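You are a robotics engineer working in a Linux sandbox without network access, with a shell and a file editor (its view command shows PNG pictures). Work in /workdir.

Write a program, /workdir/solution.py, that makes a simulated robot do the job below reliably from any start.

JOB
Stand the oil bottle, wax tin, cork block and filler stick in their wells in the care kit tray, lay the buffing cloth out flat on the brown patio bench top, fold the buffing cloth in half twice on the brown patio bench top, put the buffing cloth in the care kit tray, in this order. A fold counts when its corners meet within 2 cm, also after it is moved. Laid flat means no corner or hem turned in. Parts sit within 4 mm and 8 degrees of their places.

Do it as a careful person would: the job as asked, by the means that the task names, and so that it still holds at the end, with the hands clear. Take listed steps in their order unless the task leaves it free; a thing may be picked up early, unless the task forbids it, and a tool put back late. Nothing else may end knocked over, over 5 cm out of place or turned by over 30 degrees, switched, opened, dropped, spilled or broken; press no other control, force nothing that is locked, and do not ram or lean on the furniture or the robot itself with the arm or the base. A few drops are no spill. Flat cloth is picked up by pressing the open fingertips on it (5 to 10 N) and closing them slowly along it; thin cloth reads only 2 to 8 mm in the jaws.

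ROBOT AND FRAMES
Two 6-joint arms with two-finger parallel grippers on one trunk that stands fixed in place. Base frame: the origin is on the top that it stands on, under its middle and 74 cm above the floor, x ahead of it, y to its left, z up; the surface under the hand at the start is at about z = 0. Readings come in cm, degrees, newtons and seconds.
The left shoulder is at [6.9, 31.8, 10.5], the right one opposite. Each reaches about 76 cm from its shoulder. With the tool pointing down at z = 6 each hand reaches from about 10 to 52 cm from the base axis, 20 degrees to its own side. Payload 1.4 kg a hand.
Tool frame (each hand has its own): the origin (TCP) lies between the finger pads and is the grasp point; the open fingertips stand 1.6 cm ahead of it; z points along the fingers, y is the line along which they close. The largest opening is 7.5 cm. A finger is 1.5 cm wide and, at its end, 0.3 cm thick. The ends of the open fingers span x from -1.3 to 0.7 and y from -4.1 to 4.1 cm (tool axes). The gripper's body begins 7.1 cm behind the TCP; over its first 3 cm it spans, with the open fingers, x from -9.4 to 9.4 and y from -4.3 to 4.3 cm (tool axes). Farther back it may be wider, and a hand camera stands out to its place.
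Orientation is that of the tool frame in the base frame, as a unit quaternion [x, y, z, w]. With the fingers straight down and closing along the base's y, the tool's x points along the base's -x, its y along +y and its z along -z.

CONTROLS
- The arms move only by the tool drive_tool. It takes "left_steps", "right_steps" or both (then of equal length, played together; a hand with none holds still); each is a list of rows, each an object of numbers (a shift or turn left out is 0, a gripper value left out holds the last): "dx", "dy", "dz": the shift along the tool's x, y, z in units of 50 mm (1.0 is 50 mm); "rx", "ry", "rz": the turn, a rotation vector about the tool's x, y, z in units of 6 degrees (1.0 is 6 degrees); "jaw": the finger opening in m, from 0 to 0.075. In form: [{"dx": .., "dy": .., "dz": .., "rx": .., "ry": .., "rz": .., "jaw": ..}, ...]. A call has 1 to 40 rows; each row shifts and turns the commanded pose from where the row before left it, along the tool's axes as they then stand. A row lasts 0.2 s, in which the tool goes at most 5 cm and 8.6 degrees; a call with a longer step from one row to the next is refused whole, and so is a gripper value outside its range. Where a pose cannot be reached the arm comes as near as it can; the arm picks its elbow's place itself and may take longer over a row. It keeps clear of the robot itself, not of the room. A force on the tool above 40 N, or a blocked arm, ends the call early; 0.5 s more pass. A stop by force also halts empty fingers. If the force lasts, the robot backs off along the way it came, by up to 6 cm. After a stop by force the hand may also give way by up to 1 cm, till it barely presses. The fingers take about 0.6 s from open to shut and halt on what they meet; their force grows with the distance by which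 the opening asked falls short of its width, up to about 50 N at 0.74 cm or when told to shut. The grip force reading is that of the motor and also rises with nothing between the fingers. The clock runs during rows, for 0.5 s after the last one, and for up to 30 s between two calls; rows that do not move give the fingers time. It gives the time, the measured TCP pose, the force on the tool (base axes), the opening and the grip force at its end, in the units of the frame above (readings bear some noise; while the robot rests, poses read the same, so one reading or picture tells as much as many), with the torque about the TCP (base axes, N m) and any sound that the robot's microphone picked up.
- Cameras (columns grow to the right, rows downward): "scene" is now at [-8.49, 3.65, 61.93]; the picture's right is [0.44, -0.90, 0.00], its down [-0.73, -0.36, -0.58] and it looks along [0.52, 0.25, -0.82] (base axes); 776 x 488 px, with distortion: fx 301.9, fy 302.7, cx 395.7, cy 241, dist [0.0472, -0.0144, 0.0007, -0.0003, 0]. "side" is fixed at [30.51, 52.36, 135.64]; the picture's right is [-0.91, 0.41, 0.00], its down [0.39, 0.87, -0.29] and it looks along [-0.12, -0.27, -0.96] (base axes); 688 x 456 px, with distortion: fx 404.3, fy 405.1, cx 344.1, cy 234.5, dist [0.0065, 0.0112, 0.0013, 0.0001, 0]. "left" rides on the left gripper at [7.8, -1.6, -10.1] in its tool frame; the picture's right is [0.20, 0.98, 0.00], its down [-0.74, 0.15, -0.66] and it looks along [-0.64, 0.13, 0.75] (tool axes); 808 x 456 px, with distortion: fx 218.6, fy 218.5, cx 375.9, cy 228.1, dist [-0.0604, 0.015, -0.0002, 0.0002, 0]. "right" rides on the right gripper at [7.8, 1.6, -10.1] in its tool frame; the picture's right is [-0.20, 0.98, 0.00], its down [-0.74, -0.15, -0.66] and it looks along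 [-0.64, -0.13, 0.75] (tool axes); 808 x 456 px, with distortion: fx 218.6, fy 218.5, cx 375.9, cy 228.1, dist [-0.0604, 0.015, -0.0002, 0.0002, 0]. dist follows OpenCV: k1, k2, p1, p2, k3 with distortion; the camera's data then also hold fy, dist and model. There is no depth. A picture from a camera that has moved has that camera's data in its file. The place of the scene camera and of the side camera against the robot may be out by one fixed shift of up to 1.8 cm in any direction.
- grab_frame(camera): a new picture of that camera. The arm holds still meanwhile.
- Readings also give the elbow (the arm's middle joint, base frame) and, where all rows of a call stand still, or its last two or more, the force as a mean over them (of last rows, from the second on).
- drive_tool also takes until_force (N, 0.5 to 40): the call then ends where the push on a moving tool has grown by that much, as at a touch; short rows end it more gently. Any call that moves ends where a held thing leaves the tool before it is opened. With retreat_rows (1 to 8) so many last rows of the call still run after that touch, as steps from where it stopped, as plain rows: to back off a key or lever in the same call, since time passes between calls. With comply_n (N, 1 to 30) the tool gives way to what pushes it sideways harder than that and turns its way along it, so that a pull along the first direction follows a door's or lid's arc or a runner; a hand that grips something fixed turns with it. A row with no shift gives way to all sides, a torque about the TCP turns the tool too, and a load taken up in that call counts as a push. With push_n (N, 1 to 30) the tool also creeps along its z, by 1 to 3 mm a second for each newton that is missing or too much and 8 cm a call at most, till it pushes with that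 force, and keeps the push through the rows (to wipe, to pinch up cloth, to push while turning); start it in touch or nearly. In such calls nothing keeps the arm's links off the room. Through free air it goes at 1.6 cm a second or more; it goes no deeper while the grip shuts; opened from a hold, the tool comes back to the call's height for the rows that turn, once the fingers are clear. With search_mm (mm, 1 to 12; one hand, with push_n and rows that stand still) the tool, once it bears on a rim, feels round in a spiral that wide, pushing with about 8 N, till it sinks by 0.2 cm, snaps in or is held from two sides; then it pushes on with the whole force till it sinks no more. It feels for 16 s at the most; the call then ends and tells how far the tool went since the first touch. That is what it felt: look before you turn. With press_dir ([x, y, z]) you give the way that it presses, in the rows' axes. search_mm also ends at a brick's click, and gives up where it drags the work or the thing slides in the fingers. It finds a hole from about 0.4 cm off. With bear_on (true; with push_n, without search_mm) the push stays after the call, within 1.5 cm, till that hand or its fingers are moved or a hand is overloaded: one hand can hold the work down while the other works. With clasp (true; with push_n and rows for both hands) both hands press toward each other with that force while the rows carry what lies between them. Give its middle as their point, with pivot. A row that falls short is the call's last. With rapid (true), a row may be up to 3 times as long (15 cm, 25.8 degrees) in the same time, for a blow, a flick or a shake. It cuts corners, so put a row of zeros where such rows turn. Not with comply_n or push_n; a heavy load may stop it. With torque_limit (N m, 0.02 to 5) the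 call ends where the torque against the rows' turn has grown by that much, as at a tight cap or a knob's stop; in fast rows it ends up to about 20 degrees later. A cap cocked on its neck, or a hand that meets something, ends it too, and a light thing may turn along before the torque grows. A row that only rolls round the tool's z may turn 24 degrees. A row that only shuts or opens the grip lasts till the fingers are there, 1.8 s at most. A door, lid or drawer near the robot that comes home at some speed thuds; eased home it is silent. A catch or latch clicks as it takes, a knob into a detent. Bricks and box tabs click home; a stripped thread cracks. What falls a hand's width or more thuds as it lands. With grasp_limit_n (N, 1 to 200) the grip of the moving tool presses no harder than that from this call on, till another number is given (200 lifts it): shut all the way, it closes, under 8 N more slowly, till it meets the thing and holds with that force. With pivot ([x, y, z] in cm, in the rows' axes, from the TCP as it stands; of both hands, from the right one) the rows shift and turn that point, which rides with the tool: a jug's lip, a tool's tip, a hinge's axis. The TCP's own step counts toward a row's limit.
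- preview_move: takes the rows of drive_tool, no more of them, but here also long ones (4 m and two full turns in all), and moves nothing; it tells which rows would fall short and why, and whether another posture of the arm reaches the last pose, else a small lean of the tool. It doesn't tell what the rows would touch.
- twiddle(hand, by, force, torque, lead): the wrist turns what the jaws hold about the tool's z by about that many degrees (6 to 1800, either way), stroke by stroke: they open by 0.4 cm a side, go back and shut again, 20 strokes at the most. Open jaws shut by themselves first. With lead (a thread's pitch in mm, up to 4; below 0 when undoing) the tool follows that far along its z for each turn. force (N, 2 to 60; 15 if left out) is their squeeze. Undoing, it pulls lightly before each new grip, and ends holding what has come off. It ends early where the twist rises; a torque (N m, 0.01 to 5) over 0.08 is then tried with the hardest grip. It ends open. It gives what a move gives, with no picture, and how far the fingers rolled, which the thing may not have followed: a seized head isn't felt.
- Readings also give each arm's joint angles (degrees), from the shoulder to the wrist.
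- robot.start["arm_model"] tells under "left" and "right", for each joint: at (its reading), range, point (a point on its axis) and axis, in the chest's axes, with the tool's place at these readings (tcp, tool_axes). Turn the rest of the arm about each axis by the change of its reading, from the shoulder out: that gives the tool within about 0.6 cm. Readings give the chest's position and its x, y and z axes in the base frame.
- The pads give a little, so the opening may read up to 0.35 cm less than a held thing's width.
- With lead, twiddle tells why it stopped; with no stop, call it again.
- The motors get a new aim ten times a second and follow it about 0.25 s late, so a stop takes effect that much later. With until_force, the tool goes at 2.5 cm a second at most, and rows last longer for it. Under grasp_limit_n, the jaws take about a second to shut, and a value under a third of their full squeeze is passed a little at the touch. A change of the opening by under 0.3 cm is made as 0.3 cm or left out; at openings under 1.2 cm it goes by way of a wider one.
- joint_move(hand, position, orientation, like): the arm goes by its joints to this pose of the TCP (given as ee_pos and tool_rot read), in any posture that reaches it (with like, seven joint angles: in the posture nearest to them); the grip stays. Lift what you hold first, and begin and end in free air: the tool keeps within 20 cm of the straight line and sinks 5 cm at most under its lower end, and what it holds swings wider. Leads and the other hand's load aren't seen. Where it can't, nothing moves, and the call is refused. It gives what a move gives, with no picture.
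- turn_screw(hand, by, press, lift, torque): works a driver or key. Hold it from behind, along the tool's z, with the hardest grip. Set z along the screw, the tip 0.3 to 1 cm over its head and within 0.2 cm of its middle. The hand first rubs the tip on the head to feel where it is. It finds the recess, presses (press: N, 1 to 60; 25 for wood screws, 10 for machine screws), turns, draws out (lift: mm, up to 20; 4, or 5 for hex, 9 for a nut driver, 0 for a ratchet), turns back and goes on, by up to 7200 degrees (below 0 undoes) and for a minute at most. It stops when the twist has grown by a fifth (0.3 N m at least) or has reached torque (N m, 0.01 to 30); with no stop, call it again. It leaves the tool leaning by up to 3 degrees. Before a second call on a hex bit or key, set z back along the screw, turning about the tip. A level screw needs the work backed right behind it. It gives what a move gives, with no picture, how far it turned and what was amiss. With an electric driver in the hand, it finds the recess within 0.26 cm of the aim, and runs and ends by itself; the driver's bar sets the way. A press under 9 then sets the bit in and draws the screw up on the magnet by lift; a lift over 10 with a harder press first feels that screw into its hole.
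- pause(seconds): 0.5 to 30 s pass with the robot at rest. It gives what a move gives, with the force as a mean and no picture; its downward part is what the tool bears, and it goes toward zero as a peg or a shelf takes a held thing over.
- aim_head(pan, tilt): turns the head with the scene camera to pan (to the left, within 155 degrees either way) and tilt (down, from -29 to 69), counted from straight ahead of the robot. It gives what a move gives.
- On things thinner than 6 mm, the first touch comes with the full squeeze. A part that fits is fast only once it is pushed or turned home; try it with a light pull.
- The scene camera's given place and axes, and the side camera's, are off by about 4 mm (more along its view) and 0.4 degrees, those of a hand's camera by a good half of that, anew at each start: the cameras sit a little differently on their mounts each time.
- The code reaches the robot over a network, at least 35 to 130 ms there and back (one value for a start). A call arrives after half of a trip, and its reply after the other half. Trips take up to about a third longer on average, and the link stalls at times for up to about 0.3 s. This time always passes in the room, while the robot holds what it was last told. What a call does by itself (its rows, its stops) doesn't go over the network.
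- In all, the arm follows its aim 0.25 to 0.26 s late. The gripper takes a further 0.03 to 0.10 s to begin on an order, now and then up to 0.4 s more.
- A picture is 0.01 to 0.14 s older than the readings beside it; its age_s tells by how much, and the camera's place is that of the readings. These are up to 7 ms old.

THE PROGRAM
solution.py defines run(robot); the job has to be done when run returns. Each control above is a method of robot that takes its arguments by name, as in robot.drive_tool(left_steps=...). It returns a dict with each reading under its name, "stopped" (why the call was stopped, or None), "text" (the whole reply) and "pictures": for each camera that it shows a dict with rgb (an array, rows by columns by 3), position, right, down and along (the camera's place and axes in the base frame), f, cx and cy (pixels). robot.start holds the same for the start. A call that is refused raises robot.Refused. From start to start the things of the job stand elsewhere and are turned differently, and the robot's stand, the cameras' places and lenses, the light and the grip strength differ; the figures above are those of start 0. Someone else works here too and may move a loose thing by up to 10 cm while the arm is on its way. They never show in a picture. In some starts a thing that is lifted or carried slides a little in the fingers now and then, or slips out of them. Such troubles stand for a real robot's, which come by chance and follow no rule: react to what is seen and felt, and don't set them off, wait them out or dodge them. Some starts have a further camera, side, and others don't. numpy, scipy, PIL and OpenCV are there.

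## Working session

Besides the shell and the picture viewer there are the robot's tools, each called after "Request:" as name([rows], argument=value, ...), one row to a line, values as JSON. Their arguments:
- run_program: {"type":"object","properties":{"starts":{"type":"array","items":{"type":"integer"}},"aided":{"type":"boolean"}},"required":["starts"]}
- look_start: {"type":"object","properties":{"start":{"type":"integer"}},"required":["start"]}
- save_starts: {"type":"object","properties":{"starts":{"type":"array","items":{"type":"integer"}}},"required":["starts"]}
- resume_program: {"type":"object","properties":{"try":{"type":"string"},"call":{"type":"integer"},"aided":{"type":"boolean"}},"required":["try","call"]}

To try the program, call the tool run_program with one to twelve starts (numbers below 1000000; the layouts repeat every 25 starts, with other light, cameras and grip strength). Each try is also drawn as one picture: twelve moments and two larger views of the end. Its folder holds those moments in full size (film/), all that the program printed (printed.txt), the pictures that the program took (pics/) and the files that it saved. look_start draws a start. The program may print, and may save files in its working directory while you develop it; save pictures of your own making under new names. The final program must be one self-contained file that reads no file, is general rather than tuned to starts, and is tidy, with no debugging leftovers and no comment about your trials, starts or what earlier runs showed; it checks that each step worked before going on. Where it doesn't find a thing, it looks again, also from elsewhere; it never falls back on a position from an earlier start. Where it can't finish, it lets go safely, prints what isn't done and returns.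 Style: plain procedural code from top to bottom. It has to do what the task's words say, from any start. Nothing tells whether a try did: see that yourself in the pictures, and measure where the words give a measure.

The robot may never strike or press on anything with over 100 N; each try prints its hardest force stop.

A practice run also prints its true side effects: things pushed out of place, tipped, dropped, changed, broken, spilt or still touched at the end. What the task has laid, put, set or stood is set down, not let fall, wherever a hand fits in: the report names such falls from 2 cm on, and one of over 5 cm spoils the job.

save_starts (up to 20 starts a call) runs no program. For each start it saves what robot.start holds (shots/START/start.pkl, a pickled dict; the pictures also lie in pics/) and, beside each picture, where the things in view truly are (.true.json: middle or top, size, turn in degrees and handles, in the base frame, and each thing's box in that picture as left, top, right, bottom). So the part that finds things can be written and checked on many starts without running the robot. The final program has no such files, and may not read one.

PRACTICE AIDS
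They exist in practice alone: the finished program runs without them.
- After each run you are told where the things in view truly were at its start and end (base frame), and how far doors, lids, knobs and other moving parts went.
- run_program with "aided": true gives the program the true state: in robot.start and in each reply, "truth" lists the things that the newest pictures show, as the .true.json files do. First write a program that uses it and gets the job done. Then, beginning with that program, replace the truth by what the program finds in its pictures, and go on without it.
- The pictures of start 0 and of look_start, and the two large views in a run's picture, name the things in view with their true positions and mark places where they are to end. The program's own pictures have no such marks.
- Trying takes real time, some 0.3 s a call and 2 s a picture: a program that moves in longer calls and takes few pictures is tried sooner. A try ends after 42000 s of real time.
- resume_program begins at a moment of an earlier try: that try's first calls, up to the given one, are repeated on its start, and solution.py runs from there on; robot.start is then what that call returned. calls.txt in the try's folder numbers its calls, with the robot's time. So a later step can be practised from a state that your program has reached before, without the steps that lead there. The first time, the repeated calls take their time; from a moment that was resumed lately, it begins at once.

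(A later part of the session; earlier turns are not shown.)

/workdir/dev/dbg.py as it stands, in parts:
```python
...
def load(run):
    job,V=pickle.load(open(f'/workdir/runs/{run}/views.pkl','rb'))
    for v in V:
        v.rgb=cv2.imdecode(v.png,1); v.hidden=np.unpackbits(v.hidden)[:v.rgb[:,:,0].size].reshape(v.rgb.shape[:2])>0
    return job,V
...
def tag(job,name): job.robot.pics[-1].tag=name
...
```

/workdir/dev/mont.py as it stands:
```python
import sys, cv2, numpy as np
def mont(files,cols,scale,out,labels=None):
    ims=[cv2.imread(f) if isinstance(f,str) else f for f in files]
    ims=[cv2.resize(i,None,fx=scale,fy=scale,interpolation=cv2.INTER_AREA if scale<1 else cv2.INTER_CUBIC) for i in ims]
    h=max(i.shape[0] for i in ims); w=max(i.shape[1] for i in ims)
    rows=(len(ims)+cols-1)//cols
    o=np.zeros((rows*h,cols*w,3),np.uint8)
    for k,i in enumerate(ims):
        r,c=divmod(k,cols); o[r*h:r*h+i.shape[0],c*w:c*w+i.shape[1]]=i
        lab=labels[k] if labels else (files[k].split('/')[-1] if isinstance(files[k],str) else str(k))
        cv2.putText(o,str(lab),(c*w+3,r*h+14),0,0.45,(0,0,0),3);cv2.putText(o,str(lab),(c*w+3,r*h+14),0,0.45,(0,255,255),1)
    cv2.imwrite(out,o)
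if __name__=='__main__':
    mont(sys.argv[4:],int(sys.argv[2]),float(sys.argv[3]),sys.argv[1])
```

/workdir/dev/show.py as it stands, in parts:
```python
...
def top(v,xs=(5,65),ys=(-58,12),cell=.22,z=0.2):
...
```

Request:
run_program(starts=[1,3,5,13,20,21], aided=true)

```text
start 1: the program ran to its end; ended at 653 s after 326 calls; force stops 0; side effects: none; picture: runs/033_start1/film.png
truly, at the start (base frame, cm): worktop oil bottle middle [59.1, 11.1, 5.2], turned -168.0 degrees; wax tin middle [54.7, -4.2, 1.9], turned 46.0 degrees; cork block middle [46.4, 34.6, 1.9], turned -96.0 degrees; filler stick middle [58.2, 31.2, 3.4], turned 170.0 degrees; buffing cloth middle [6.2, 59.4, 2.0], its own corners [[18.7, 62.2, 0.4], [6.0, 64.0, 0.1], [-6.5, 63.4, 0.1], [1.7, 49.3, 0.1]], 21% lying open; brown patio bench top top [27.0, -15.0, 0.0], turned -90.0 degrees; care kit tray top [28.6, 17.0, 0.6], turned -90.0 degrees; care kit tray middle [32.5, 17.0, 1.8], turned 90.0 degrees
truly, at the end (base frame, cm): worktop oil bottle middle [44.8, 8.2, 5.8], turned 167.0 degrees; wax tin middle [44.8, 14.7, 2.5], turned 79.0 degrees; cork block middle [44.6, 22.0, 2.5], turned -90.0 degrees; filler stick middle [44.6, 26.9, 4.0], turned 146.0 degrees; buffing cloth middle [50.2, -22.2, 0.6], its own corners [[32.1, -20.9, 0.5], [54.0, -3.0, 0.1], [39.3, -21.5, 0.3], [52.8, -45.3, 0.7]], 50% lying open; brown patio bench top top [27.0, -15.0, 0.0], turned -90.0 degrees; care kit tray top [28.6, 17.0, 0.6], turned -90.0 degrees; care kit carton middle [4.5, -61.0, 5.5], turned 96.0 degrees

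start 3: the program ran to its end; ended at 586 s after 276 calls; force stops 0; side effects: none; picture: runs/033_start3/film.png
truly, at the start (base frame, cm): worktop oil bottle middle [55.5, 34.7, 5.2], turned 19.0 degrees; wax tin middle [54.6, 17.0, 1.9], turned 84.0 degrees; cork block middle [43.9, -9.1, 1.9], turned 10.0 degrees; filler stick middle [51.9, 7.6, 3.4], turned 30.0 degrees; buffing cloth middle [12.0, 70.8, 2.0], its own corners [[25.5, 74.9, 0.3], [13.2, 75.7, 0.1], [1.7, 78.3, 0.1], [7.1, 63.5, 0.3]], 24% lying open; brown patio bench top top [27.0, -10.0, 0.0], turned -90.0 degrees; care kit tray top [28.6, 22.0, 0.6], turned -90.0 degrees; care kit tray middle [32.5, 22.0, 1.8], turned 90.0 degrees; care kit carton middle [4.5, -56.0, 5.5], turned 96.0 degrees
truly, at the end (base frame, cm): worktop oil bottle middle [44.7, 13.1, 5.8], turned -28.0 degrees; wax tin middle [44.9, 19.6, 2.5], turned 83.0 degrees; cork block middle [44.8, 27.0, 2.5], turned 90.0 degrees; filler stick middle [44.6, 31.9, 4.0], turned 31.0 degrees; buffing cloth middle [39.5, -17.0, 0.4], its own corners [[56.1, -1.1, 0.1], [24.7, 1.0, 0.1], [26.2, -33.0, 0.1], [54.4, -32.2, 0.1]], 88% lying open; brown patio bench top top [27.0, -10.0, 0.0], turned -90.0 degrees; care kit tray top [28.6, 22.0, 0.6], turned -90.0 degrees; care kit carton middle [4.5, -56.0, 5.5], turned 96.0 degrees; care kit tray middle [32.5, 22.0, 1.8], turned 90.0 degrees; unit leg carton middle [-10.5, -90.0, 8.0], turned 82.0 degrees

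start 5: the program ran to its end; ended at 585 s after 285 calls; force stops 1, the hardest at 51 N; side effects: none; picture: runs/033_start5/film.png
truly, at the start (base frame, cm): worktop oil bottle middle [50.2, 34.7, 5.2], turned 119.0 degrees; wax tin middle [39.8, -10.5, 1.9], turned -20.0 degrees; cork block middle [54.2, 0.0, 1.9], turned 137.0 degrees; filler stick middle [59.3, 22.9, 3.4], turned 0.0 degrees; buffing cloth middle [9.4, 66.1, 2.1], its own corners [[22.5, 68.5, 0.4], [10.2, 70.7, 0.1], [-3.1, 69.0, 0.1], [5.3, 56.1, 0.1]], 20% lying open; brown patio bench top top [27.0, -15.0, 0.0], turned -90.0 degrees; care kit tray top [28.6, 17.0, 0.6], turned -90.0 degrees; care kit tray middle [32.5, 17.0, 1.8], turned 90.0 degrees
truly, at the end (base frame, cm): worktop oil bottle middle [44.5, 8.1, 5.8], turned 52.0 degrees; wax tin middle [44.6, 14.6, 2.5], turned -20.0 degrees; cork block middle [44.7, 22.0, 2.5], turned -89.0 degrees; filler stick middle [44.8, 26.8, 4.0], turned -13.0 degrees; buffing cloth middle [33.0, -10.8, 0.7], its own corners [[44.6, -25.0, 0.1], [16.7, -25.5, 0.1], [18.1, -5.6, 0.1], [51.0, 4.0, 0.8]], 71% lying open; brown patio bench top top [27.0, -15.0, 0.0], turned -90.0 degrees; care kit tray top [28.5, 17.0, 0.6], turned -90.0 degrees; care kit carton middle [4.5, -61.0, 5.5], turned 96.0 degrees

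start 13: the program ran to its end; ended at 612 s after 286 calls; force stops 0; side effects: none; picture: runs/033_start13/film.png
truly, at the start (base frame, cm): worktop oil bottle middle [55.0, 20.6, 5.2], turned 121.0 degrees; wax tin middle [57.1, 2.3, 1.9], turned 141.0 degrees; cork block middle [47.6, -9.1, 1.9], turned 57.0 degrees; filler stick middle [42.6, 36.3, 3.4], turned 29.0 degrees; buffing cloth middle [14.4, 60.8, 2.2], its own corners [[27.1, 65.3, 0.2], [14.0, 65.6, 0.1], [1.5, 63.8, 0.2], [10.2, 53.0, 0.1]], 20% lying open; brown patio bench top top [27.0, -15.0, 0.0], turned -90.0 degrees; care kit tray top [28.6, 17.0, 0.6], turned -90.0 degrees; care kit tray middle [32.5, 17.0, 1.8], turned 90.0 degrees
truly, at the end (base frame, cm): worktop oil bottle middle [44.8, 8.2, 5.8], turned 97.0 degrees; wax tin middle [44.9, 14.9, 2.5], turned -80.0 degrees; cork block middle [44.8, 22.1, 2.5], turned 90.0 degrees; filler stick middle [44.7, 26.7, 4.0], turned 17.0 degrees; buffing cloth middle [41.0, -9.4, 0.6], its own corners [[55.6, -25.6, 0.1], [23.4, -23.3, 0.2], [29.2, -0.4, 0.1], [53.7, -5.4, 0.1]], 67% lying open; brown patio bench top top [27.0, -15.0, 0.0], turned -90.0 degrees; care kit tray top [28.5, 17.0, 0.6], turned -90.0 degrees; care kit carton middle [4.5, -61.0, 5.5], turned 96.0 degrees

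start 20: the program ran to its end; ended at 568 s after 282 calls; force stops 1, the hardest at 52 N; side effects: none; picture: runs/033_start20/film.png
truly, at the start (base frame, cm): worktop oil bottle middle [54.9, 27.0, 5.2], turned 121.0 degrees; wax tin middle [54.9, 17.5, 1.9], turned 81.0 degrees; cork block middle [48.0, -3.4, 1.9], turned -108.0 degrees; filler stick middle [48.5, 38.5, 3.4], turned -23.0 degrees; buffing cloth middle [6.5, 66.5, 2.2], its own corners [[18.7, 67.6, 0.4], [6.1, 70.8, 0.1], [-6.8, 70.0, 0.1], [5.2, 55.6, 0.1]], 20% lying open; brown patio bench top top [27.0, -10.0, 0.0], turned -90.0 degrees; care kit tray top [28.6, 22.0, 0.6], turned -90.0 degrees; care kit tray middle [32.5, 22.0, 1.8], turned 90.0 degrees; care kit carton middle [4.5, -56.0, 5.5], turned 96.0 degrees
truly, at the end (base frame, cm): worktop oil bottle middle [44.7, 13.3, 5.8], turned 87.0 degrees; wax tin middle [44.7, 19.8, 2.5], turned 81.0 degrees; cork block middle [44.8, 27.1, 2.5], turned -89.0 degrees; filler stick middle [44.7, 31.9, 4.0], turned -83.0 degrees; buffing cloth middle [30.3, -14.2, 0.6], its own corners [[44.3, 3.9, 0.1], [11.4, -2.0, 0.1], [22.7, -20.7, 0.1], [48.7, -27.9, 2.2]], 80% lying open; brown patio bench top top [27.0, -10.0, 0.0], turned -90.0 degrees; care kit tray top [28.5, 22.0, 0.6], turned -90.0 degrees; care kit carton middle [4.5, -56.0, 5.5], turned 96.0 degrees; care kit tray middle [32.5, 22.0, 1.8], turned 90.0 degrees; unit leg carton middle [-10.5, -90.0, 8.0], turned 82.0 degrees

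start 21: the program ran to its end; ended at 754 s after 363 calls; force stops 0; side effects: none; picture: runs/033_start21/film.png
truly, at the start (base frame, cm): worktop oil bottle middle [52.4, 38.5, 5.2], turned -26.0 degrees; wax tin middle [58.3, 8.0, 1.9], turned -71.0 degrees; cork block middle [56.2, 18.0, 1.9], turned 177.0 degrees; filler stick middle [44.3, 40.6, 3.4], turned -152.0 degrees; buffing cloth middle [3.2, 60.0, 2.0], its own corners [[16.9, 63.7, 0.3], [3.6, 64.4, 0.1], [-10.0, 63.0, -1.0], [-1.7, 50.4, 0.1]], 24% lying open; brown patio bench top top [27.0, -15.0, 0.0], turned -90.0 degrees; care kit tray top [28.6, 17.0, 0.6], turned -90.0 degrees; care kit tray middle [32.5, 17.0, 1.8], turned 90.0 degrees
truly, at the end (base frame, cm): worktop oil bottle middle [44.6, 8.2, 5.8], turned -74.0 degrees; wax tin middle [44.6, 14.8, 2.5], turned -47.0 degrees; cork block middle [44.6, 22.1, 2.5], turned -90.0 degrees; filler stick middle [44.6, 26.7, 4.0], turned -165.0 degrees; buffing cloth middle [38.7, -16.3, 0.4], its own corners [[22.8, 2.0, 0.6], [55.7, -2.0, 1.2], [53.3, -28.0, 0.1], [20.6, -31.7, 0.6]], 89% lying open; brown patio bench top top [27.0, -15.0, 0.0], turned -90.0 degrees; care kit tray top [28.6, 17.0, 0.6], turned -90.0 degrees; care kit carton middle [4.5, -61.0, 5.5], turned 96.0 degrees
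```

```bash
cd /workdir; cat dev/show.py; for s in 1 3 5; do echo == $s; sed -n '/KEEP parts/,$p' runs/033_start$s/log.txt | cut -c1-170; done
```

```text
"""show.py run[,run] [tagfilter] : top views of the logged scene/side pictures"""
import sys; sys.path.insert(0,'/workdir/dev')
from dbg import *
from mont import mont
import glob
def top(v,xs=(5,65),ys=(-58,12),cell=.22,z=0.2):
    G=grid_points(xs,ys,cell,z)[::-1,::-1]; im=sample(v.rgb.astype(np.float32),project(v,G)).astype(np.uint8)[:,:,::-1].copy()
    t=v.truth.get('buffing cloth')
    if t:
        for k,p in enumerate(t['own_corners']):
            p=on_plane(v,project(v,np.array(p,float)),z); c=(int((G[0,0,1]-p[1])/cell),int((G[0,0,0]-p[0])/cell)); cv2.circle(im,c,2,(0,0,255),-1); cv2.putText(im,str(k),(c[0]+3,c[1]),0,.4,(255,0,0),1)
    for h,p in getattr(v,'spots',{}).items():
        a,b=[tip_of(p)+s*2*p[1][:,1] for s in (1,-1)]; cv2.line(im,*[(int((G[0,0,1]-q[1])/cell),int((G[0,0,0]-q[0])/cell)) for q in (a,b)],(0,160,0) if h=='left' else (255,0,255),2)
    return im
if __name__=='__main__':
    ims=[];lab=[]; tags=sys.argv[2].split(',') if len(sys.argv)>2 else None
    for d in sorted(sum([glob.glob(f'/workdir/runs/{r}*') for r in sys.argv[1].split(',')],[])):
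        run=d.split('/')[-1]; job,V=load(run)
        for v in V:
            if v.tag and (not tags or any(v.tag.startswith(t) for t in tags)):
                if v.cam=='side': v.pose=v.given[0]+job.scene_error[:3],v.given[1]
                ims.append(top(v) if v.cam not in HANDS else cv2.resize(v.rgb[20:340,170:580,::-1],(319,273))); lab.append(run[9:]+' '+v.tag)
    mont(ims,int(sys.argv[3]) if len(sys.argv)>3 else min(5,len(ims)),float(sys.argv[4]) if len(sys.argv)>4 else 1,'/workdir/dev/m1.png',lab)
== 1
KEEP parts calls 182 t 280.9
CLOTH 0  [[18.7, 62.2, 0.4], [6.0, 64.0, 0.1], [-6.5, 63.4, 0.1], [1.7, 49.3, 0.1]] 0.21 t 288.3 calls 187
aim left [-1.81 -0.63  3.64] (20, np.float64(0.32))
  pinch left [14.8 66. ] yaw 20 tilt 0 off [-0.1  0.5  0.2] w 0.23
CLOTH 1  [[47.4, -8.1, 1.7], [33.0, -17.5, 0.7], [23.7, -25.2, 0.1], [30.4, -15.2, 0.2]] 0.37 t 333.2 calls 201
lay [[24.0, -25.0], [48.0, -1.0]] False -44 True
aim left [0.12 0.02 1.9 ] (53, np.float64(0.55))
aim right [ 0.98  0.27 -0.83] (52, np.float64(0.66))
  pinch left [43.  -2.4] yaw -44 tilt 16 off [0.5 0.4 0.1] w 0.64
  pinch right [ 25.8 -22.5] yaw -44 tilt 0 off [-0.4 -0.3 -0.4] w 0.2
apart 48.3
CLOTH 2  [[61.6, -4.3, 1.3], [36.2, -3.6, 1.1], [33.6, -6.8, 0.1], [35.7, -5.5, 1.2]] 0.23 t 389.1 calls 228
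lay [[58.0, -5.0], [30.0, 1.0]] False 76 True
aim left [ 0.06  0.11 -0.18] (34, np.float64(0.31))
aim right [-0.22  0.17 -1.55] (32, np.float64(0.29))
STOPPED drive_tool stopped in row 3 (right hand): the held thing left the tool; the commanded pose is now the measured one
STOPPED drive_tool stopped in row 2 (right hand): the held thing left the tool; the commanded pose is now the measured one
  pinch left [33.2 -0.4] yaw 56 tilt 20 off [-0.3  0.   0.1] w 0.12
  pinch right [52.6 -5. ] yaw -264 tilt 36 off [-0.5 -0.1  0.2] w 0.58
STOPPED drive_tool stopped in row 6 (left hand): the held thing left the tool; the commanded pose is now the measured one
TROUBLE stopped in row 6 (left hand): the held thing left the tool; the commanded pose is now the measured one
CLOTH 3  [[61.5, -7.1, 0.3], [37.0, -3.8, 1.1], [33.7, -7.3, 0.1], [36.6, -5.5, 1.4]] 0.24 t 426.4 calls 245
lay [[63.0, -5.0], [31.0, 2.0]] False 77 True
aim left [ 0.04  0.13 -1.05] (70, np.float64(0.57))
aim right [ 0.07 -0.18 -0.41] (32, np.float64(0.39))
  pinch left [34.  -0.4] yaw 57 tilt 20 off [-0.2  0.3  0.1] w 0.35
  pinch right [56.4 -3.8] yaw 77 tilt 36 off [-0.3 -0.3 -0.1] w 0.38
apart 27.0
CLOTH 4  [[50.0, -34.1, 1.2], [32.1, -26.0, 0.8], [46.3, 4.1, 0.1], [47.2, -10.0, 1.6]] 0.54 t 483.2 calls 262
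lay [[33.0, -26.0], [40.0, -4.0]] True -18 False
aim left [ 0.18 -0.36 -0.78] (65, np.float64(0.52))
aim right [ 1.21  0.31 -0.7 ] (58, np.float64(0.54))
  pinch left [42.  -4.8] yaw -18 tilt 16 off [-0.1 -1.2  0. ] w 0.2
  pinch right [ 35.4 -23.6] yaw -18 tilt 0 off [ 0.2  0.6 -0.4] w 0.23
apart 18.1
CLOTH 5  [[41.5, -27.0, 0.3], [18.9, -24.1, 1.4], [21.1, -4.7, 0.1], [51.0, 2.0, 0.1]] 0.74 t 525.0 calls 277
aim right [ 0.66  0.74 -0.53] (58, np.float64(0.68))
  pinch right [ 18.5 -21.1] yaw 40 tilt 0 off [-0.  -0.3 -0.3] w 0.2
CLOTH 6  [[30.9, -23.1, 0.2], [35.5, -5.7, 2.6], [35.6, -28.5, 0.6], [42.3, -38.8, 0.9]] 0.38 t 559.7 calls 290
lay [[47.0, -43.0], [37.0, -3.0]] False 14 True
aim left [ 0.35 -0.13 -1.74] (45, np.float64(0.68))
aim right [ 2.26 -0.39 -1.51] (40, np.float64(0.68))
  pinch left [38.4 -7. ] yaw 14 tilt 20 off [ 0.3 -0.7  0.2] w 0.38
  pinch right [ 46. -39.] yaw 14 tilt 0 off [-0.3  0.7 -0.4] w 0.32
apart 36.3
CLOTH 7  [[34.4, -20.7, 0.5], [52.1, -0.5, 0.5], [37.4, -17.4, 0.1], [55.6, -41.7, 1.3]] 0.45 t 606.1 calls 308
lay [[58.0, -43.0], [55.0, 0.0]] False 3 True
aim left [ 0.4  -0.63 -1.09] (67, np.float64(0.52))
aim right [ 0.73 -0.28 -1.52] (49, np.float64(0.68))
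  pinch left [55.2 -3. ] yaw -17 tilt 36 off [-0.1 -0.4  0.2] w 0.32
  pinch right [ 57.4 -38.6] yaw 3 tilt 16 off [-0.5 -0.1 -0.3] w 0.29
apart 40.2
CLOTH 8  [[32.1, -20.9, 0.5], [54.0, -3.0, 0.1], [39.3, -21.5, 0.3], [52.8, -45.3, 0.7]] 0.5 t 653.3 calls 326
== 3
KEEP parts calls 154 t 240.7
CLOTH 0  [[25.5, 74.9, 0.3], [13.2, 75.7, 0.1], [1.7, 78.3, 0.1], [7.1, 63.5, 0.3]] 0.24 t 248.6 calls 159
aim left [ 0.38  0.52 -1.48] (28, np.float64(0.5))
STOPPED drive_tool stopped in row 3 (left hand): the held thing left the tool; the commanded pose is now the measured one
  pinch left [ 8.  63.8] yaw 80 tilt 0 off [ 0.4 -0.6  0.6] w 0.27
CLOTH 1  [[37.8, -10.2, 0.1], [29.0, -19.1, 0.1], [45.1, -3.5, 0.1], [48.9, -3.0, 0.2]] 0.27 t 298.6 calls 175
lay [[29.0, -19.0], [54.0, -5.0]] False -61 True
aim left [ 0.24 -0.13 -0.33] (24, np.float64(0.26))
aim right [ 0.92 -0.61 -0.57] (49, np.float64(0.44))
  pinch left [51.  -6.4] yaw -61 tilt 32 off [0.  0.1 0.4] w 0.45
  pinch right [ 32.4 -16.8] yaw -61 tilt 0 off [-0.7 -0.6 -0.4] w 0.27
apart 36.1
CLOTH 2  [[29.2, -17.7, 0.2], [53.9, -41.8, 0.1], [41.8, -16.9, 0.1], [48.4, -7.4, 2.2]] 0.57 t 354.2 calls 199
lay [[30.0, -17.0], [47.0, -34.0]] True 45 False
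aim left [ 0.57 -0.37 -0.36] (64, np.float64(0.78))
aim right [ 0.73 -0.1  -0.47] (78, np.float64(0.66))
  pinch left [ 32.8 -18.2] yaw 65 tilt 20 off [ 0.3 -0.2  0.6] w 0.18
  pinch right [ 43.7 -30.3] yaw 45 tilt 0 off [-0.4  0.2 -0.3] w 0.21
apart 17.1
CLOTH 3  [[17.4, -2.2, 0.1], [28.1, -18.8, 0.1], [49.1, -11.6, 0.1], [50.6, -3.9, 0.1]] 0.54 t 400.2 calls 215
lay [[53.0, -15.0], [17.0, -5.0]] False 74 True
aim left [ 0.07 -0.3  -0.73] (66, np.float64(0.62))
aim right [ 0.22  0.23 -0.72] (46, np.float64(0.55))
  pinch left [20.3 -6.5] yaw 54 tilt 0 off [0.4 0.3 0.4] w 0.27
  pinch right [ 48.  -12.4] yaw 74 tilt 4 off [-0.1  0.   0. ] w 0.51
STOPPED drive_tool stopped in row 5 (left hand): the held thing left the tool; the commanded pose is now the measured one
TROUBLE stopped in row 5 (left hand): the held thing left the tool; the commanded pose is now the measured one
TROUBLE the left hand didn't get to its place
CLOTH 5  [[20.5, 0.1, 0.1], [28.5, -19.0, 0.1], [49.5, -11.6, 0.1], [50.5, -4.3, 0.6]] 0.52 t 432.1 calls 229
lay [[21.0, -0.0], [52.0, -4.0]] True 82 True
aim left [ 0.11  0.27 -0.91] (48, np.float64(0.71))
aim right [-0.38 -0.72  0.18] (43, np.float64(0.59))
  pinch left [23.9 -2.9] yaw 62 tilt 0 off [-0.4  0.3  0.3] w 0.27
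  pinch right [48.8 -5.2] yaw 82 tilt 16 off [-0.2 -0.6 -0.1] w 0.21
apart 27.2
CLOTH 6  [[57.0, -1.4, 0.1], [24.1, -0.9, 0.1], [22.8, -34.8, 1.3], [53.2, -32.1, 0.1]] 0.91 t 479.3 calls 245
lay [[23.0, -35.0], [24.0, -2.0]] True -1 False
aim left [ 0.08 -0.23 -0.55] (69, np.float64(0.78))
aim right [ 0.49 -0.14  0.13] (77, np.float64(0.57))
  pinch left [25.1 -4.4] yaw -1 tilt 0 off [ 0.7 -0.4  0.3] w 0.33
  pinch right [ 24.4 -32. ] yaw -1 tilt 0 off [-0.2 -0.1 -0.3] w 0.21
apart 28.5
CLOTH 7  [[51.2, -1.5, 0.1], [18.6, -0.6, 0.1], [18.5, -34.1, 1.0], [46.1, -33.0, 0.1]] 0.84 t 527.7 calls 261
lay [[50.0, -2.0], [46.0, -34.0]] True -7 True
aim left [-0.14 -0.22 -0.52] (57, np.float64(0.88))
aim right [ 0.16 -0.5  -0.87] (51, np.float64(0.73))
  pinch left [48.7 -4.4] yaw -7 tilt 28 off [-0.  -0.4  0.3] w 0.42
  pinch right [ 44.8 -30.7] yaw -7 tilt 0 off [ 0.  -0.  -0.3] w 0.27
apart 27.1
CLOTH 8  [[56.1, -1.1, 0.1], [24.7, 1.0, 0.1], [26.2, -33.0, 0.1], [54.4, -32.2, 0.1]] 0.88 t 585.6 calls 276
== 5
KEEP parts calls 173 t 278.3
CLOTH 0  [[22.5, 68.5, 0.4], [10.2, 70.7, 0.1], [-3.1, 69.0, 0.1], [5.3, 56.1, 0.1]] 0.2 t 285.9 calls 178
aim left [0.35 1.03 1.1 ] None
  pinch left [ 0.  66.6] yaw -171 tilt 0 off [ 0.1 -0.5  0.9] w 0.42
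CLOTH 1  [[29.1, -7.4, 0.2], [34.6, -13.9, 0.1], [47.0, -9.0, 0.1], [43.1, -9.2, 0.3]] 0.23 t 335.1 calls 192
lay [[25.0, -8.0], [52.0, -3.0]] False -80 True
aim left [ 0.49  0.37 -1.12] (25, np.float64(0.31))
aim right [ 2.11  0.04 -0.44] (49, np.float64(0.39))
  pinch left [47.  -4.4] yaw -35 tilt 20 off [ 0.1 -0.1  0.4] w 0.46
  pinch right [28.8 -7.6] yaw -80 tilt 20 off [ 0.  -0.1 -0. ] w 0.19
apart 21.7
CLOTH 2  [[44.5, -27.7, 1.1], [46.7, -15.4, 0.1], [58.2, -4.5, 0.1], [48.0, -4.2, 0.1]] 0.29 t 376.9 calls 208
lay [[48.0, -29.0], [59.0, -0.0]] False -20 True
aim left [-0.5  -1.14  0.26] (58, np.float64(0.27))
aim right [ 1.33  0.09 -0.59] (61, np.float64(0.4))
STOPPED drive_tool stopped in row 4 (left hand): the held thing left the tool; the commanded pose is now the measured one
  pinch left [54.2 -4. ] yaw -20 tilt 32 off [-0.1 -0.6  0.3] w 0.46
  pinch right [ 49.  -21.2] yaw -40 tilt 0 off [ 0.2  0.3 -0.1] w 0.23
apart 17.3
CLOTH 3  [[54.2, -27.9, 0.7], [40.5, -11.5, 0.1], [53.2, -4.5, 0.4], [44.0, -0.3, 0.1]] 0.34 t 423.8 calls 225
lay [[55.0, -27.0], [54.0, 4.0]] False 2 True
aim left [ 0.36  0.76 -0.23] (28, np.float64(0.35))
aim right [ 0.86  0.39 -0.28] (36, np.float64(0.35))
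  pinch left [54.   0.4] yaw 2 tilt 28 off [ 0.3 -0.1  0.5] w 0.42
  pinch right [ 53.6 -21.8] yaw 2 tilt 8 off [-0.5 -0.4 -0.2] w 0.15
apart 24.9
CLOTH 4  [[49.0, -31.3, 1.5], [33.8, -15.3, 0.1], [57.2, 0.5, 1.4], [44.0, -4.3, 0.2]] 0.43 t 464.3 calls 241
lay [[49.0, -34.0], [54.0, -1.0]] False -8 True
aim left [ 0.56 -0.08 -1.67] (51, np.float64(0.58))
aim right [0.59 0.19 0.36] (35, np.float64(0.47))
  pinch left [52.  -4.6] yaw -8 tilt 28 off [-0.1 -0.2  0.3] w 0.3
  pinch right [ 49.8 -29.6] yaw -8 tilt 0 off [-0.   0.2 -0.1] w 0.68
apart 25.0
STOPPED drive_tool stopped in row 3 (left hand): the force on the tool passed its limit at 51 N (the readings are from after the stop); the commanded pose is now the meas
TROUBLE stopped in row 3 (left hand): the force on the tool passed its limit at 51 N (the readings are from after the stop); the commanded pose is now the measured one
TROUBLE the left hand can't reach [52. -3.  7.]
CLOTH 6  [[49.8, -29.5, 2.4], [32.8, -26.4, 0.1], [48.1, -1.3, 0.1], [46.5, -4.5, 2.3]] 0.53 t 514.6 calls 262
lay [[34.0, -26.0], [41.0, -2.0]] True -15 False
aim left [0.2  0.16 0.04] (59, np.float64(0.44))
aim right [ 0.33  0.45 -0.46] (66, np.float64(0.36))
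  pinch left [41.2 -5.8] yaw -15 tilt 12 off [ 0.3 -0.   0.2] w 0.23
  pinch right [ 36.6 -23.8] yaw -15 tilt 0 off [-0.4 -0.1 -0.3] w 0.19
apart 19.6
TROUBLE the left hand didn't get to its place
CLOTH 8  [[44.6, -25.0, 0.1], [16.7, -25.5, 0.1], [18.1, -5.6, 0.1], [51.0, 4.0, 0.8]] 0.71 t 585.2 calls 285
```

```bash
cd /workdir; grep -h -E "TROUBLE|FAILED|STOPPED|KEEP parts" runs/033_*/log.txt | cut -c1-150; cd dev; python3 show.py 033
```

```text
TROUBLE the wax tin isn't where it was
KEEP parts calls 182 t 280.9
STOPPED drive_tool stopped in row 3 (right hand): the held thing left the tool; the commanded pose is now the measured one
STOPPED drive_tool stopped in row 2 (right hand): the held thing left the tool; the commanded pose is now the measured one
STOPPED drive_tool stopped in row 6 (left hand): the held thing left the tool; the commanded pose is now the measured one
TROUBLE stopped in row 6 (left hand): the held thing left the tool; the commanded pose is now the measured one
KEEP parts calls 173 t 285.0
STOPPED drive_tool stopped in row 4 (left hand): the held thing left the tool; the commanded pose is now the measured one
STOPPED drive_tool stopped in row 3 (right hand): the held thing left the tool; the commanded pose is now the measured one
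STOPPED drive_tool stopped in row 4 (right hand): the held thing left the tool; the commanded pose is now the measured one
TROUBLE the left hand didn't get to its place
TROUBLE the right hand didn't get to its place
KEEP parts calls 169 t 256.0
STOPPED drive_tool stopped in row 7 (left hand): the force on the tool passed its limit at 52 N (the readings are from after the stop); the commanded 
TROUBLE stopped in row 7 (left hand): the force on the tool passed its limit at 52 N (the readings are from after the stop); the commanded pose is now
TROUBLE the left hand didn't get to its place
TROUBLE the cork block isn't where it was
KEEP parts calls 219 t 349.5
STOPPED drive_tool stopped in row 4 (left hand): the held thing left the tool; the commanded pose is now the measured one
KEEP parts calls 154 t 240.7
STOPPED drive_tool stopped in row 3 (left hand): the held thing left the tool; the commanded pose is now the measured one
STOPPED drive_tool stopped in row 5 (left hand): the held thing left the tool; the commanded pose is now the measured one
TROUBLE stopped in row 5 (left hand): the held thing left the tool; the commanded pose is now the measured one
TROUBLE the left hand didn't get to its place
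KEEP parts calls 173 t 278.3
STOPPED drive_tool stopped in row 4 (left hand): the held thing left the tool; the commanded pose is now the measured one
STOPPED drive_tool stopped in row 3 (left hand): the force on the tool passed its limit at 51 N (the readings are from after the stop); the commanded 
TROUBLE stopped in row 3 (left hand): the force on the tool passed its limit at 51 N (the readings are from after the stop); the commanded pose is now
TROUBLE the left hand can't reach [52. -3.  7.]
TROUBLE the left hand didn't get to its place
```

```bash
cd /workdir/dev; python3 show.py 033_start1,033_start3,033_start5 s 7 0.75; cp m1.png m2.png;  python3 show.py 033_start2 s 7 0.75
```

```text
(no output)
```

View /workdir/dev/m2.png

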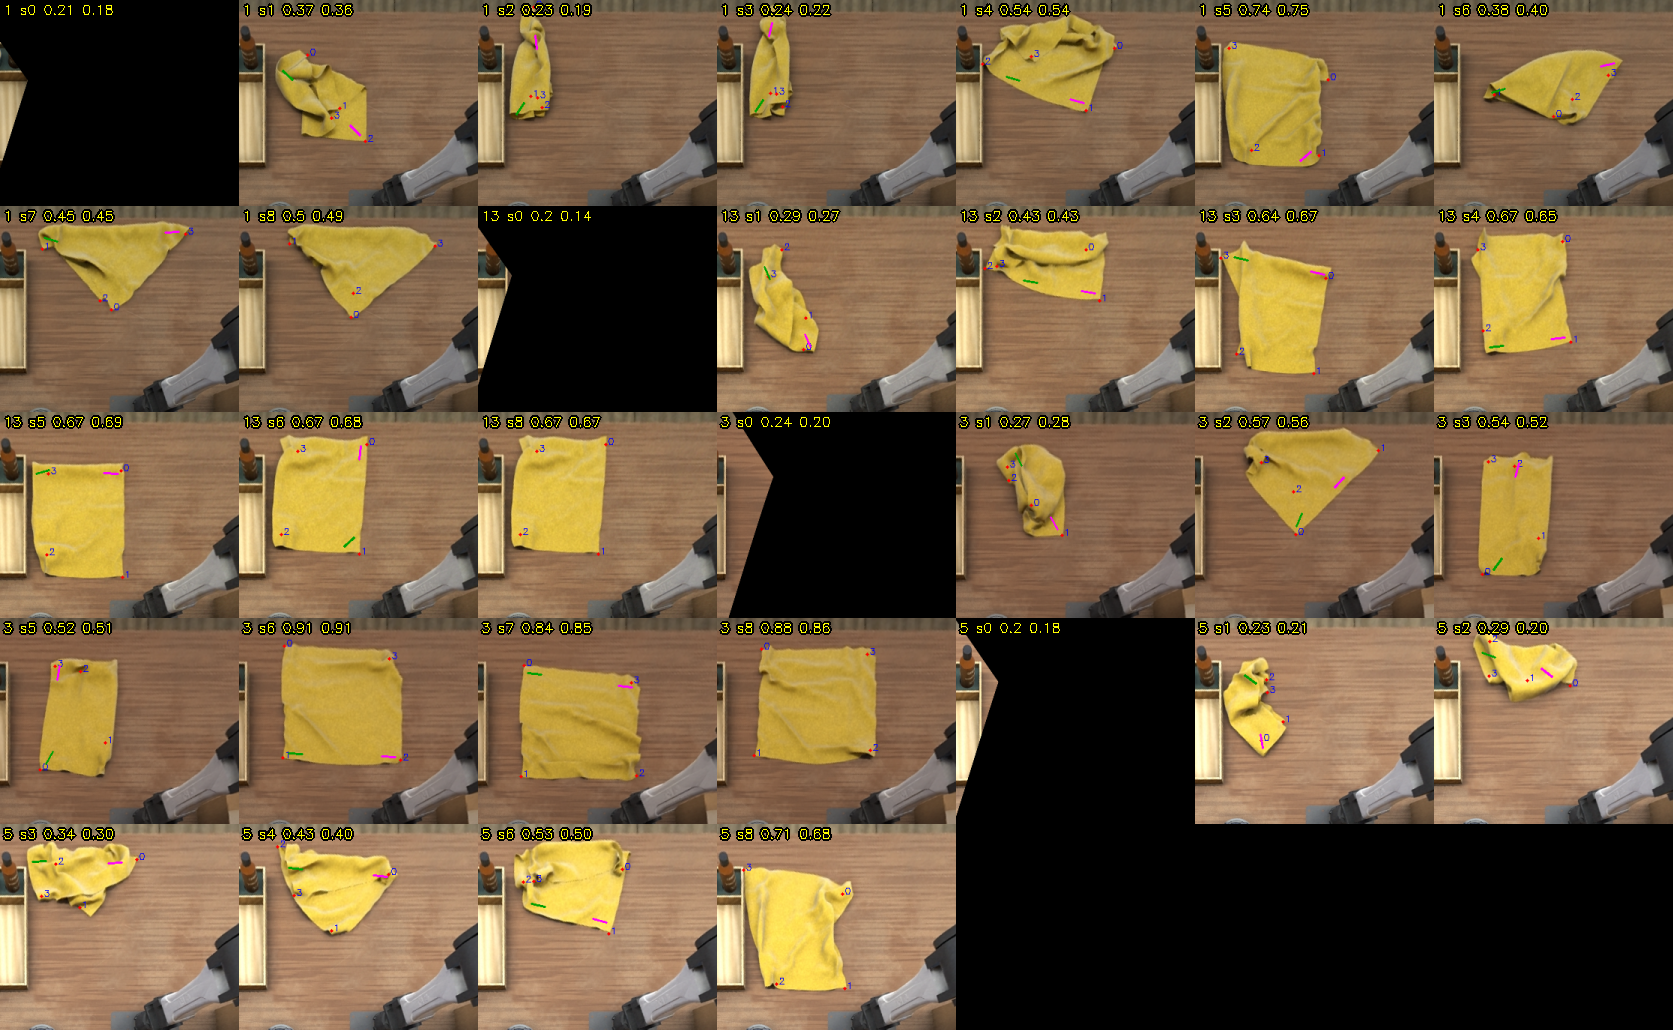

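View /workdir/dev/m1.png

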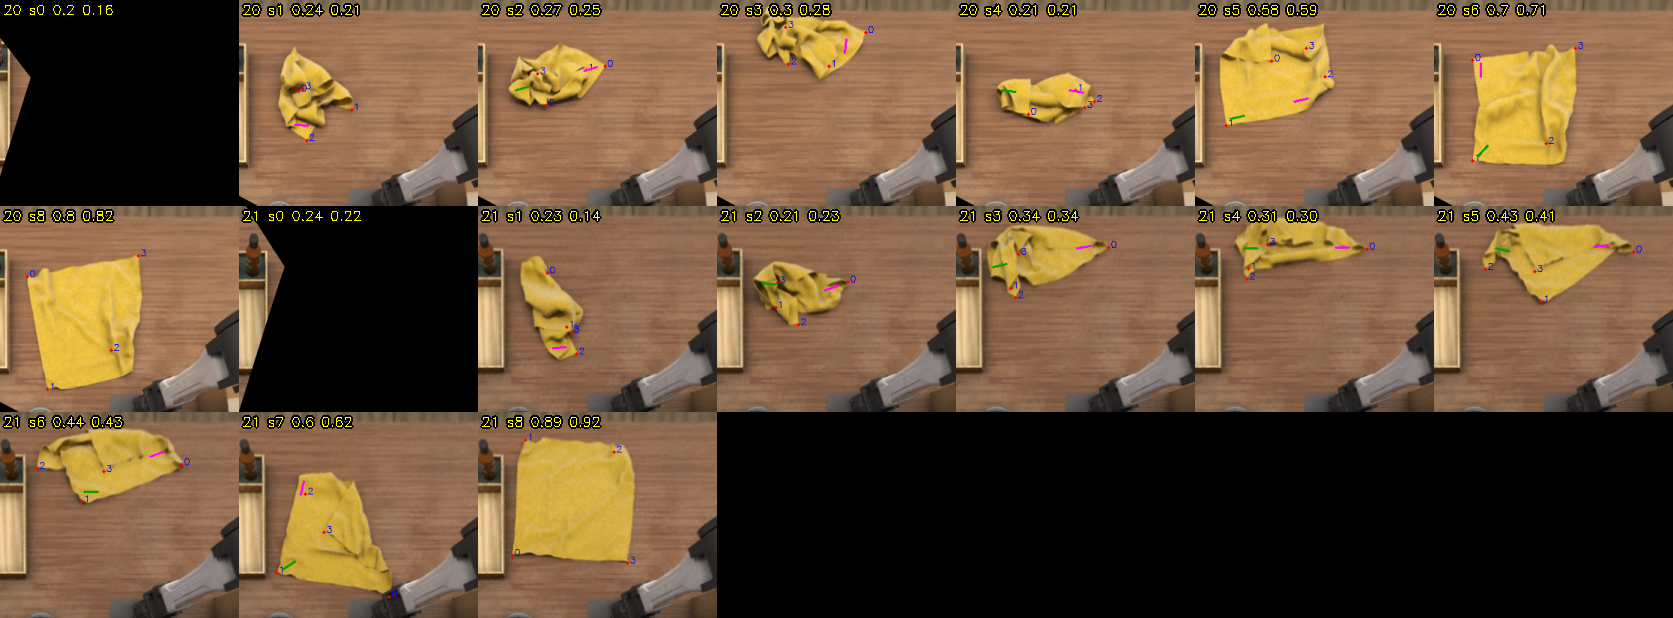

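```bash
cd /workdir; for s in 13 20 21; do echo == $s; sed -n '/KEEP parts/,$p' runs/033_start$s/log.txt | grep -v "^aim" | cut -c1-130 | sed 's/np.float64//'; done; grep -h "^aim" runs/033*/log.txt | awk '{print $NF}' | tr -d 'np.float()' | cut -c3- | sort -n | tr '\n' ' '
```

```text
== 13
KEEP parts calls 173 t 285.0
CLOTH 0  [[27.1, 65.3, 0.2], [14.0, 65.6, 0.1], [1.5, 63.8, 0.2], [10.2, 53.0, 0.1]] 0.2 t 292.7 calls 178
STOPPED drive_tool stopped in row 4 (left hand): the held thing left the tool; the commanded pose is now the measured one
  pinch left [ 4.7 60.9] yaw -195 tilt 0 off [0.5 0.3 0.4] w 0.48
CLOTH 1  [[22.9, -13.5, 0.3], [32.2, -14.2, 0.1], [51.9, -7.0, 0.5], [44.2, -3.0, 0.2]] 0.29 t 340.7 calls 194
lay [[22.0, -16.0], [53.0, -3.0]] False -66 True
  pinch left [45.4 -2.8] yaw -66 tilt 16 off [0.  0.2 0.2] w 0.24
  pinch right [ 25.6 -14.6] yaw -66 tilt 0 off [-0.4 -0.3 -0.1] w 0.37
apart 26.1
CLOTH 2  [[52.2, -26.3, 0.2], [37.3, -30.1, 0.2], [46.7, 3.4, 0.1], [47.4, 0.0, 0.2]] 0.43 t 387.7 calls 210
lay [[38.0, -30.0], [41.0, -9.0]] True -8 False
  pinch left [ 42.8 -10. ] yaw -8 tilt 24 off [ 0.1 -0.1  0.2] w 0.2
  pinch right [ 39.8 -26.8] yaw -8 tilt 0 off [ 0.1 -0.7 -0.2] w 0.0
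  pinch right [ 40.2 -26.3] yaw -8 tilt 0 off [ 0.1 -0.5 -0.1] w 0.32
apart 17.6
CLOTH 3  [[44.0, -26.5, 0.1], [15.9, -23.0, 0.1], [21.6, -0.2, 0.1], [49.5, 4.3, 0.6]] 0.64 t 439.4 calls 229
lay [[46.0, -28.0], [52.0, -1.0]] True -12 True
STOPPED drive_tool stopped in row 3 (right hand): the held thing left the tool; the commanded pose is now the measured one
STOPPED drive_tool stopped in row 4 (right hand): the held thing left the tool; the commanded pose is now the measured one
  pinch left [49.6 -1.6] yaw -12 tilt 20 off [-0.1 -0.1  0. ] w 0.3
  pinch right [ 45.4 -24. ] yaw -12 tilt 0 off [ 0.1 -0.4 -0.3] w 0.0
  pinch right [ 45.  -23.6] yaw -12 tilt 0 off [-0.   0.5 -0.2] w 0.39
apart 21.8
CLOTH 4  [[54.8, -25.7, 0.1], [25.1, -28.2, 0.2], [28.4, -2.5, 0.1], [52.3, -1.0, 0.1]] 0.67 t 502.5 calls 252
lay [[22.0, -4.0], [26.0, -28.0]] True 8 False
  pinch left [23.4 -6.4] yaw 8 tilt 0 off [-0.2  0.1  0.2] w 0.55
  pinch right [ 26.2 -24.4] yaw 8 tilt 0 off [-0.3  0.1 -0.1] w 0.21
apart 17.9
CLOTH 5  [[47.8, -23.7, 0.1], [16.5, -24.0, 0.1], [23.1, -1.7, 0.2], [46.9, -2.2, 0.1]] 0.67 t 546.4 calls 267
lay [[50.0, 2.0], [48.0, -23.0]] True -3 True
  pinch left [47.4 -0.6] yaw 17 tilt 20 off [ 0.2 -1.   0.3] w 0.39
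  pinch right [ 46.4 -20.7] yaw -3 tilt 0 off [-0.1  0.3 -0.1] w 0.28
apart 19.2
CLOTH 6  [[55.6, -25.6, 0.1], [23.4, -23.3, 0.2], [29.2, -0.4, 0.1], [53.7, -5.4, 0.1]] 0.67 t 595.9 calls 282
lay [[24.0, -23.0], [58.0, -25.0]] True 86 False
TROUBLE the left hand didn't get to its place
TROUBLE the right hand didn't get to its place
CLOTH 8  [[55.6, -25.6, 0.1], [23.4, -23.3, 0.2], [29.2, -0.4, 0.1], [53.7, -5.4, 0.1]] 0.67 t 612.0 calls 286
== 20
KEEP parts calls 169 t 256.0
CLOTH 0  [[18.7, 67.6, 0.4], [6.1, 70.8, 0.1], [-6.8, 70.0, 0.1], [5.2, 55.6, 0.1]] 0.2 t 263.6 calls 174
  pinch left [ 9.2 70.6] yaw 52 tilt 0 off [-0.1  0.4  0.7] w 0.61
CLOTH 1  [[37.7, -5.6, 1.2], [31.9, -20.7, 1.6], [23.8, -8.0, 0.1], [38.3, -6.9, 1.2]] 0.24 t 309.6 calls 188
  pinch right [28.4 -6.4] yaw -4 tilt 0 off [-0.1 -0.1 -0.1] w 0.38
CLOTH 2  [[45.6, -25.4, 0.1], [42.7, -19.2, 2.3], [32.7, -8.0, 2.5], [41.7, -5.4, 2.2]] 0.27 t 350.4 calls 201
lay [[46.0, -25.0], [38.0, 3.0]] False 16 True
  pinch left [39.2 -1. ] yaw 16 tilt 0 off [-0.4  0.3  0.4] w 0.68
  pinch right [ 44.8 -21. ] yaw 16 tilt 0 off [-0.1 -0.3 -0.2] w 0.0
  pinch right [ 44.7 -20.4] yaw 16 tilt 0 off [ 0.2 -0.5 -0.3] w 0.21
apart 25.1
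CLOTH 3  [[55.5, -31.6, 0.2], [45.0, -20.7, 0.8], [46.3, -9.1, 0.1], [56.4, -8.2, 0.9]] 0.3 t 403.5 calls 222
  pinch right [ 51.6 -25.8] yaw 86 tilt 0 off [-0.   0.1 -0.3] w 0.23
CLOTH 4  [[30.5, -9.2, 1.7], [36.6, -22.4, 2.8], [35.1, -28.5, 0.4], [33.3, -25.6, 0.5]] 0.21 t 444.5 calls 235
lay [[36.0, -28.0], [39.0, -0.0]] False -7 True
  pinch left [38.4 -3.6] yaw -7 tilt 4 off [-0.1 -0.4  0.1] w 0.38
  pinch right [ 38.2 -23.4] yaw -7 tilt 0 off [ 0.1  0.2 -0.1] w 0.26
apart 21.6
CLOTH 5  [[46.4, -10.4, 1.1], [28.3, 2.8, 0.1], [42.6, -26.2, 0.1], [50.9, -20.7, 0.2]] 0.58 t 494.6 calls 251
lay [[29.0, 3.0], [34.0, -22.0]] True 13 False
  pinch left [30.5 -0.3] yaw 13 tilt 0 off [ 0.5 -0.9 -0. ] w 0.22
  pinch right [ 34.8 -20.1] yaw 13 tilt 0 off [-0.   0.2 -0.3] w 0.2
apart 19.1
CLOTH 6  [[47.5, 0.6, 0.1], [17.9, 0.7, 0.1], [22.9, -20.9, 0.2], [48.9, -28.5, 2.4]] 0.7 t 532.5 calls 266
lay [[47.0, 0.0], [18.0, -1.0]] True 92 True
  pinch left [20.8 -1.8] yaw 47 tilt 0 off [-0.3  0.4 -0. ] w 0.45
  pinch right [44.4 -1.8] yaw -268 tilt 8 off [-0.  -0.2 -0.2] w 0.38
apart 23.7
STOPPED drive_tool stopped in row 7 (left hand): the force on the tool passed its limit at 52 N (the readings are from after the s
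TROUBLE stopped in row 7 (left hand): the force on the tool passed its limit at 52 N (the readings are from after the stop); the c
TROUBLE the left hand didn't get to its place
CLOTH 8  [[44.3, 3.9, 0.1], [11.4, -2.0, 0.1], [22.7, -20.7, 0.1], [48.7, -27.9, 2.2]] 0.8 t 567.9 calls 282
== 21
KEEP parts calls 219 t 349.5
CLOTH 0  [[16.9, 63.7, 0.3], [3.6, 64.4, 0.1], [-10.0, 63.0, -1.0], [-1.7, 50.4, 0.1]] 0.24 t 357.1 calls 224
  pinch left [11.4 65. ] yaw 73 tilt 0 off [-0.1 -0.1  0.5] w 0.23
CLOTH 1  [[45.1, -8.4, 0.5], [29.6, -14.1, 0.2], [21.6, -17.0, 0.3], [27.5, -15.3, 0.9]] 0.23 t 397.5 calls 238
  pinch right [ 23.4 -12. ] yaw 3 tilt 0 off [ 0.4 -0.6 -0.1] w 0.46
CLOTH 2  [[40.6, -25.4, 2.8], [35.1, -5.3, 0.3], [30.2, -12.0, 0.2], [40.2, -5.7, 3.0]] 0.21 t 436.8 calls 251
lay [[42.0, -26.0], [43.0, 1.0]] False -2 True
STOPPED drive_tool stopped in row 4 (left hand): the held thing left the tool; the commanded pose is now the measured one
  pinch left [42.2 -3.4] yaw -2 tilt 12 off [-0.1  0.5  0.9] w 0.42
  pinch right [ 41.  -21.6] yaw 18 tilt 0 off [ 0.2 -0.1 -0.2] w 0.27
apart 27.0
CLOTH 3  [[51.5, -32.2, 1.7], [40.9, -4.1, 0.3], [38.2, -5.6, 0.1], [49.0, -6.2, 2.2]] 0.34 t 492.8 calls 273
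lay [[54.0, -32.0], [47.0, 2.0]] False 11 True
  pinch left [47.6 -1. ] yaw 11 tilt 20 off [ 0.5 -0.3  0.5] w 0.46
  pinch right [ 53.  -25.6] yaw 11 tilt 12 off [ 0.  -0.4 -0.1] w 0.34
apart 29.4
CLOTH 4  [[51.1, -37.7, 1.6], [46.7, -3.7, 0.1], [43.8, -3.4, 0.1], [51.5, -9.1, 2.4]] 0.31 t 549.4 calls 291
lay [[53.0, -37.0], [53.0, -0.0]] False -1 True
  pinch left [52.6 -4.4] yaw -1 tilt 36 off [ 0.4 -0.6  0.4] w 0.49
  pinch right [ 52.8 -31.2] yaw -1 tilt 12 off [-0.1 -1.  -0.2] w 0.23
apart 37.1
CLOTH 5  [[50.0, -45.4, 1.9], [35.9, -19.2, 1.8], [46.5, -3.1, 0.1], [45.4, -17.6, 0.7]] 0.43 t 601.3 calls 313
lay [[53.0, -46.0], [49.0, -2.0]] False 6 True
  pinch left [52.2 -8.2] yaw -14 tilt 36 off [0.4 0.3 0.3] w 0.34
  pinch right [ 53.2 -37.2] yaw 6 tilt 12 off [ 0.2 -0.3 -0.1] w 0.38
apart 34.1
CLOTH 6  [[47.2, -39.8, 2.8], [37.6, -11.8, 1.9], [48.1, 1.0, 0.7], [47.1, -18.3, 0.8]] 0.44 t 658.1 calls 331
lay [[50.0, -41.0], [39.0, -14.0]] True 20 False
  pinch left [ 41.6 -14.8] yaw 0 tilt 40 off [ 0.3 -0.1  0.6] w 0.19
  pinch right [ 52.6 -34. ] yaw 20 tilt 12 off [ 0.2 -0.1 -0.1] w 0.42
apart 24.4
CLOTH 7  [[10.8, -32.0, 0.6], [17.5, 0.7, 1.1], [41.1, -7.6, 0.1], [29.5, -12.9, 0.8]] 0.6 t 699.0 calls 347
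lay [[46.0, -6.0], [18.0, -0.0]] True 79 True
  pinch left [20.  -2.8] yaw 34 tilt 0 off [0.3 0.2 0.3] w 0.27
  pinch right [42.8 -6.6] yaw 79 tilt 4 off [ 0.2  0.1 -0.1] w 0.49
apart 24.5
CLOTH 8  [[22.8, 2.0, 0.6], [55.7, -2.0, 1.2], [53.3, -28.0, 0.1], [20.6, -31.7, 0.6]] 0.89 t 753.4 calls 363
   04 04 04 05 05 05 06 07 08 026 027 029 029 029 031 031 032 035 035 035 036 036 036 039 039 039 039 042 043 044 044 044 045 047 048 051 052 052 053 054 054 054 055 055 055 055 056 057 057 058 058 058 059 062 063 064 066 066 066 068 068 068 068 071 073 073 077 078 078 079 088 
```

```bash
cd /workdir/dev; cat > t30.py <<'E'
from show import *
ims=[];lab=[]
for run,tags in (('033_start3',('s6','s7','s8')),('033_start21',('s8',)),('033_start13',('s5',)),('033_start20',('s8',))):
    job,V=load(run)
    for v in V:
        if v.tag[:2] in tags: ims.append(top(v,(12,62),(-42,8),.1)); lab.append(run[9:]+' '+v.tag)
mont(ims,3,1,'m1.png',lab)
E
python3 t30.py
```

```text
(no output)
```

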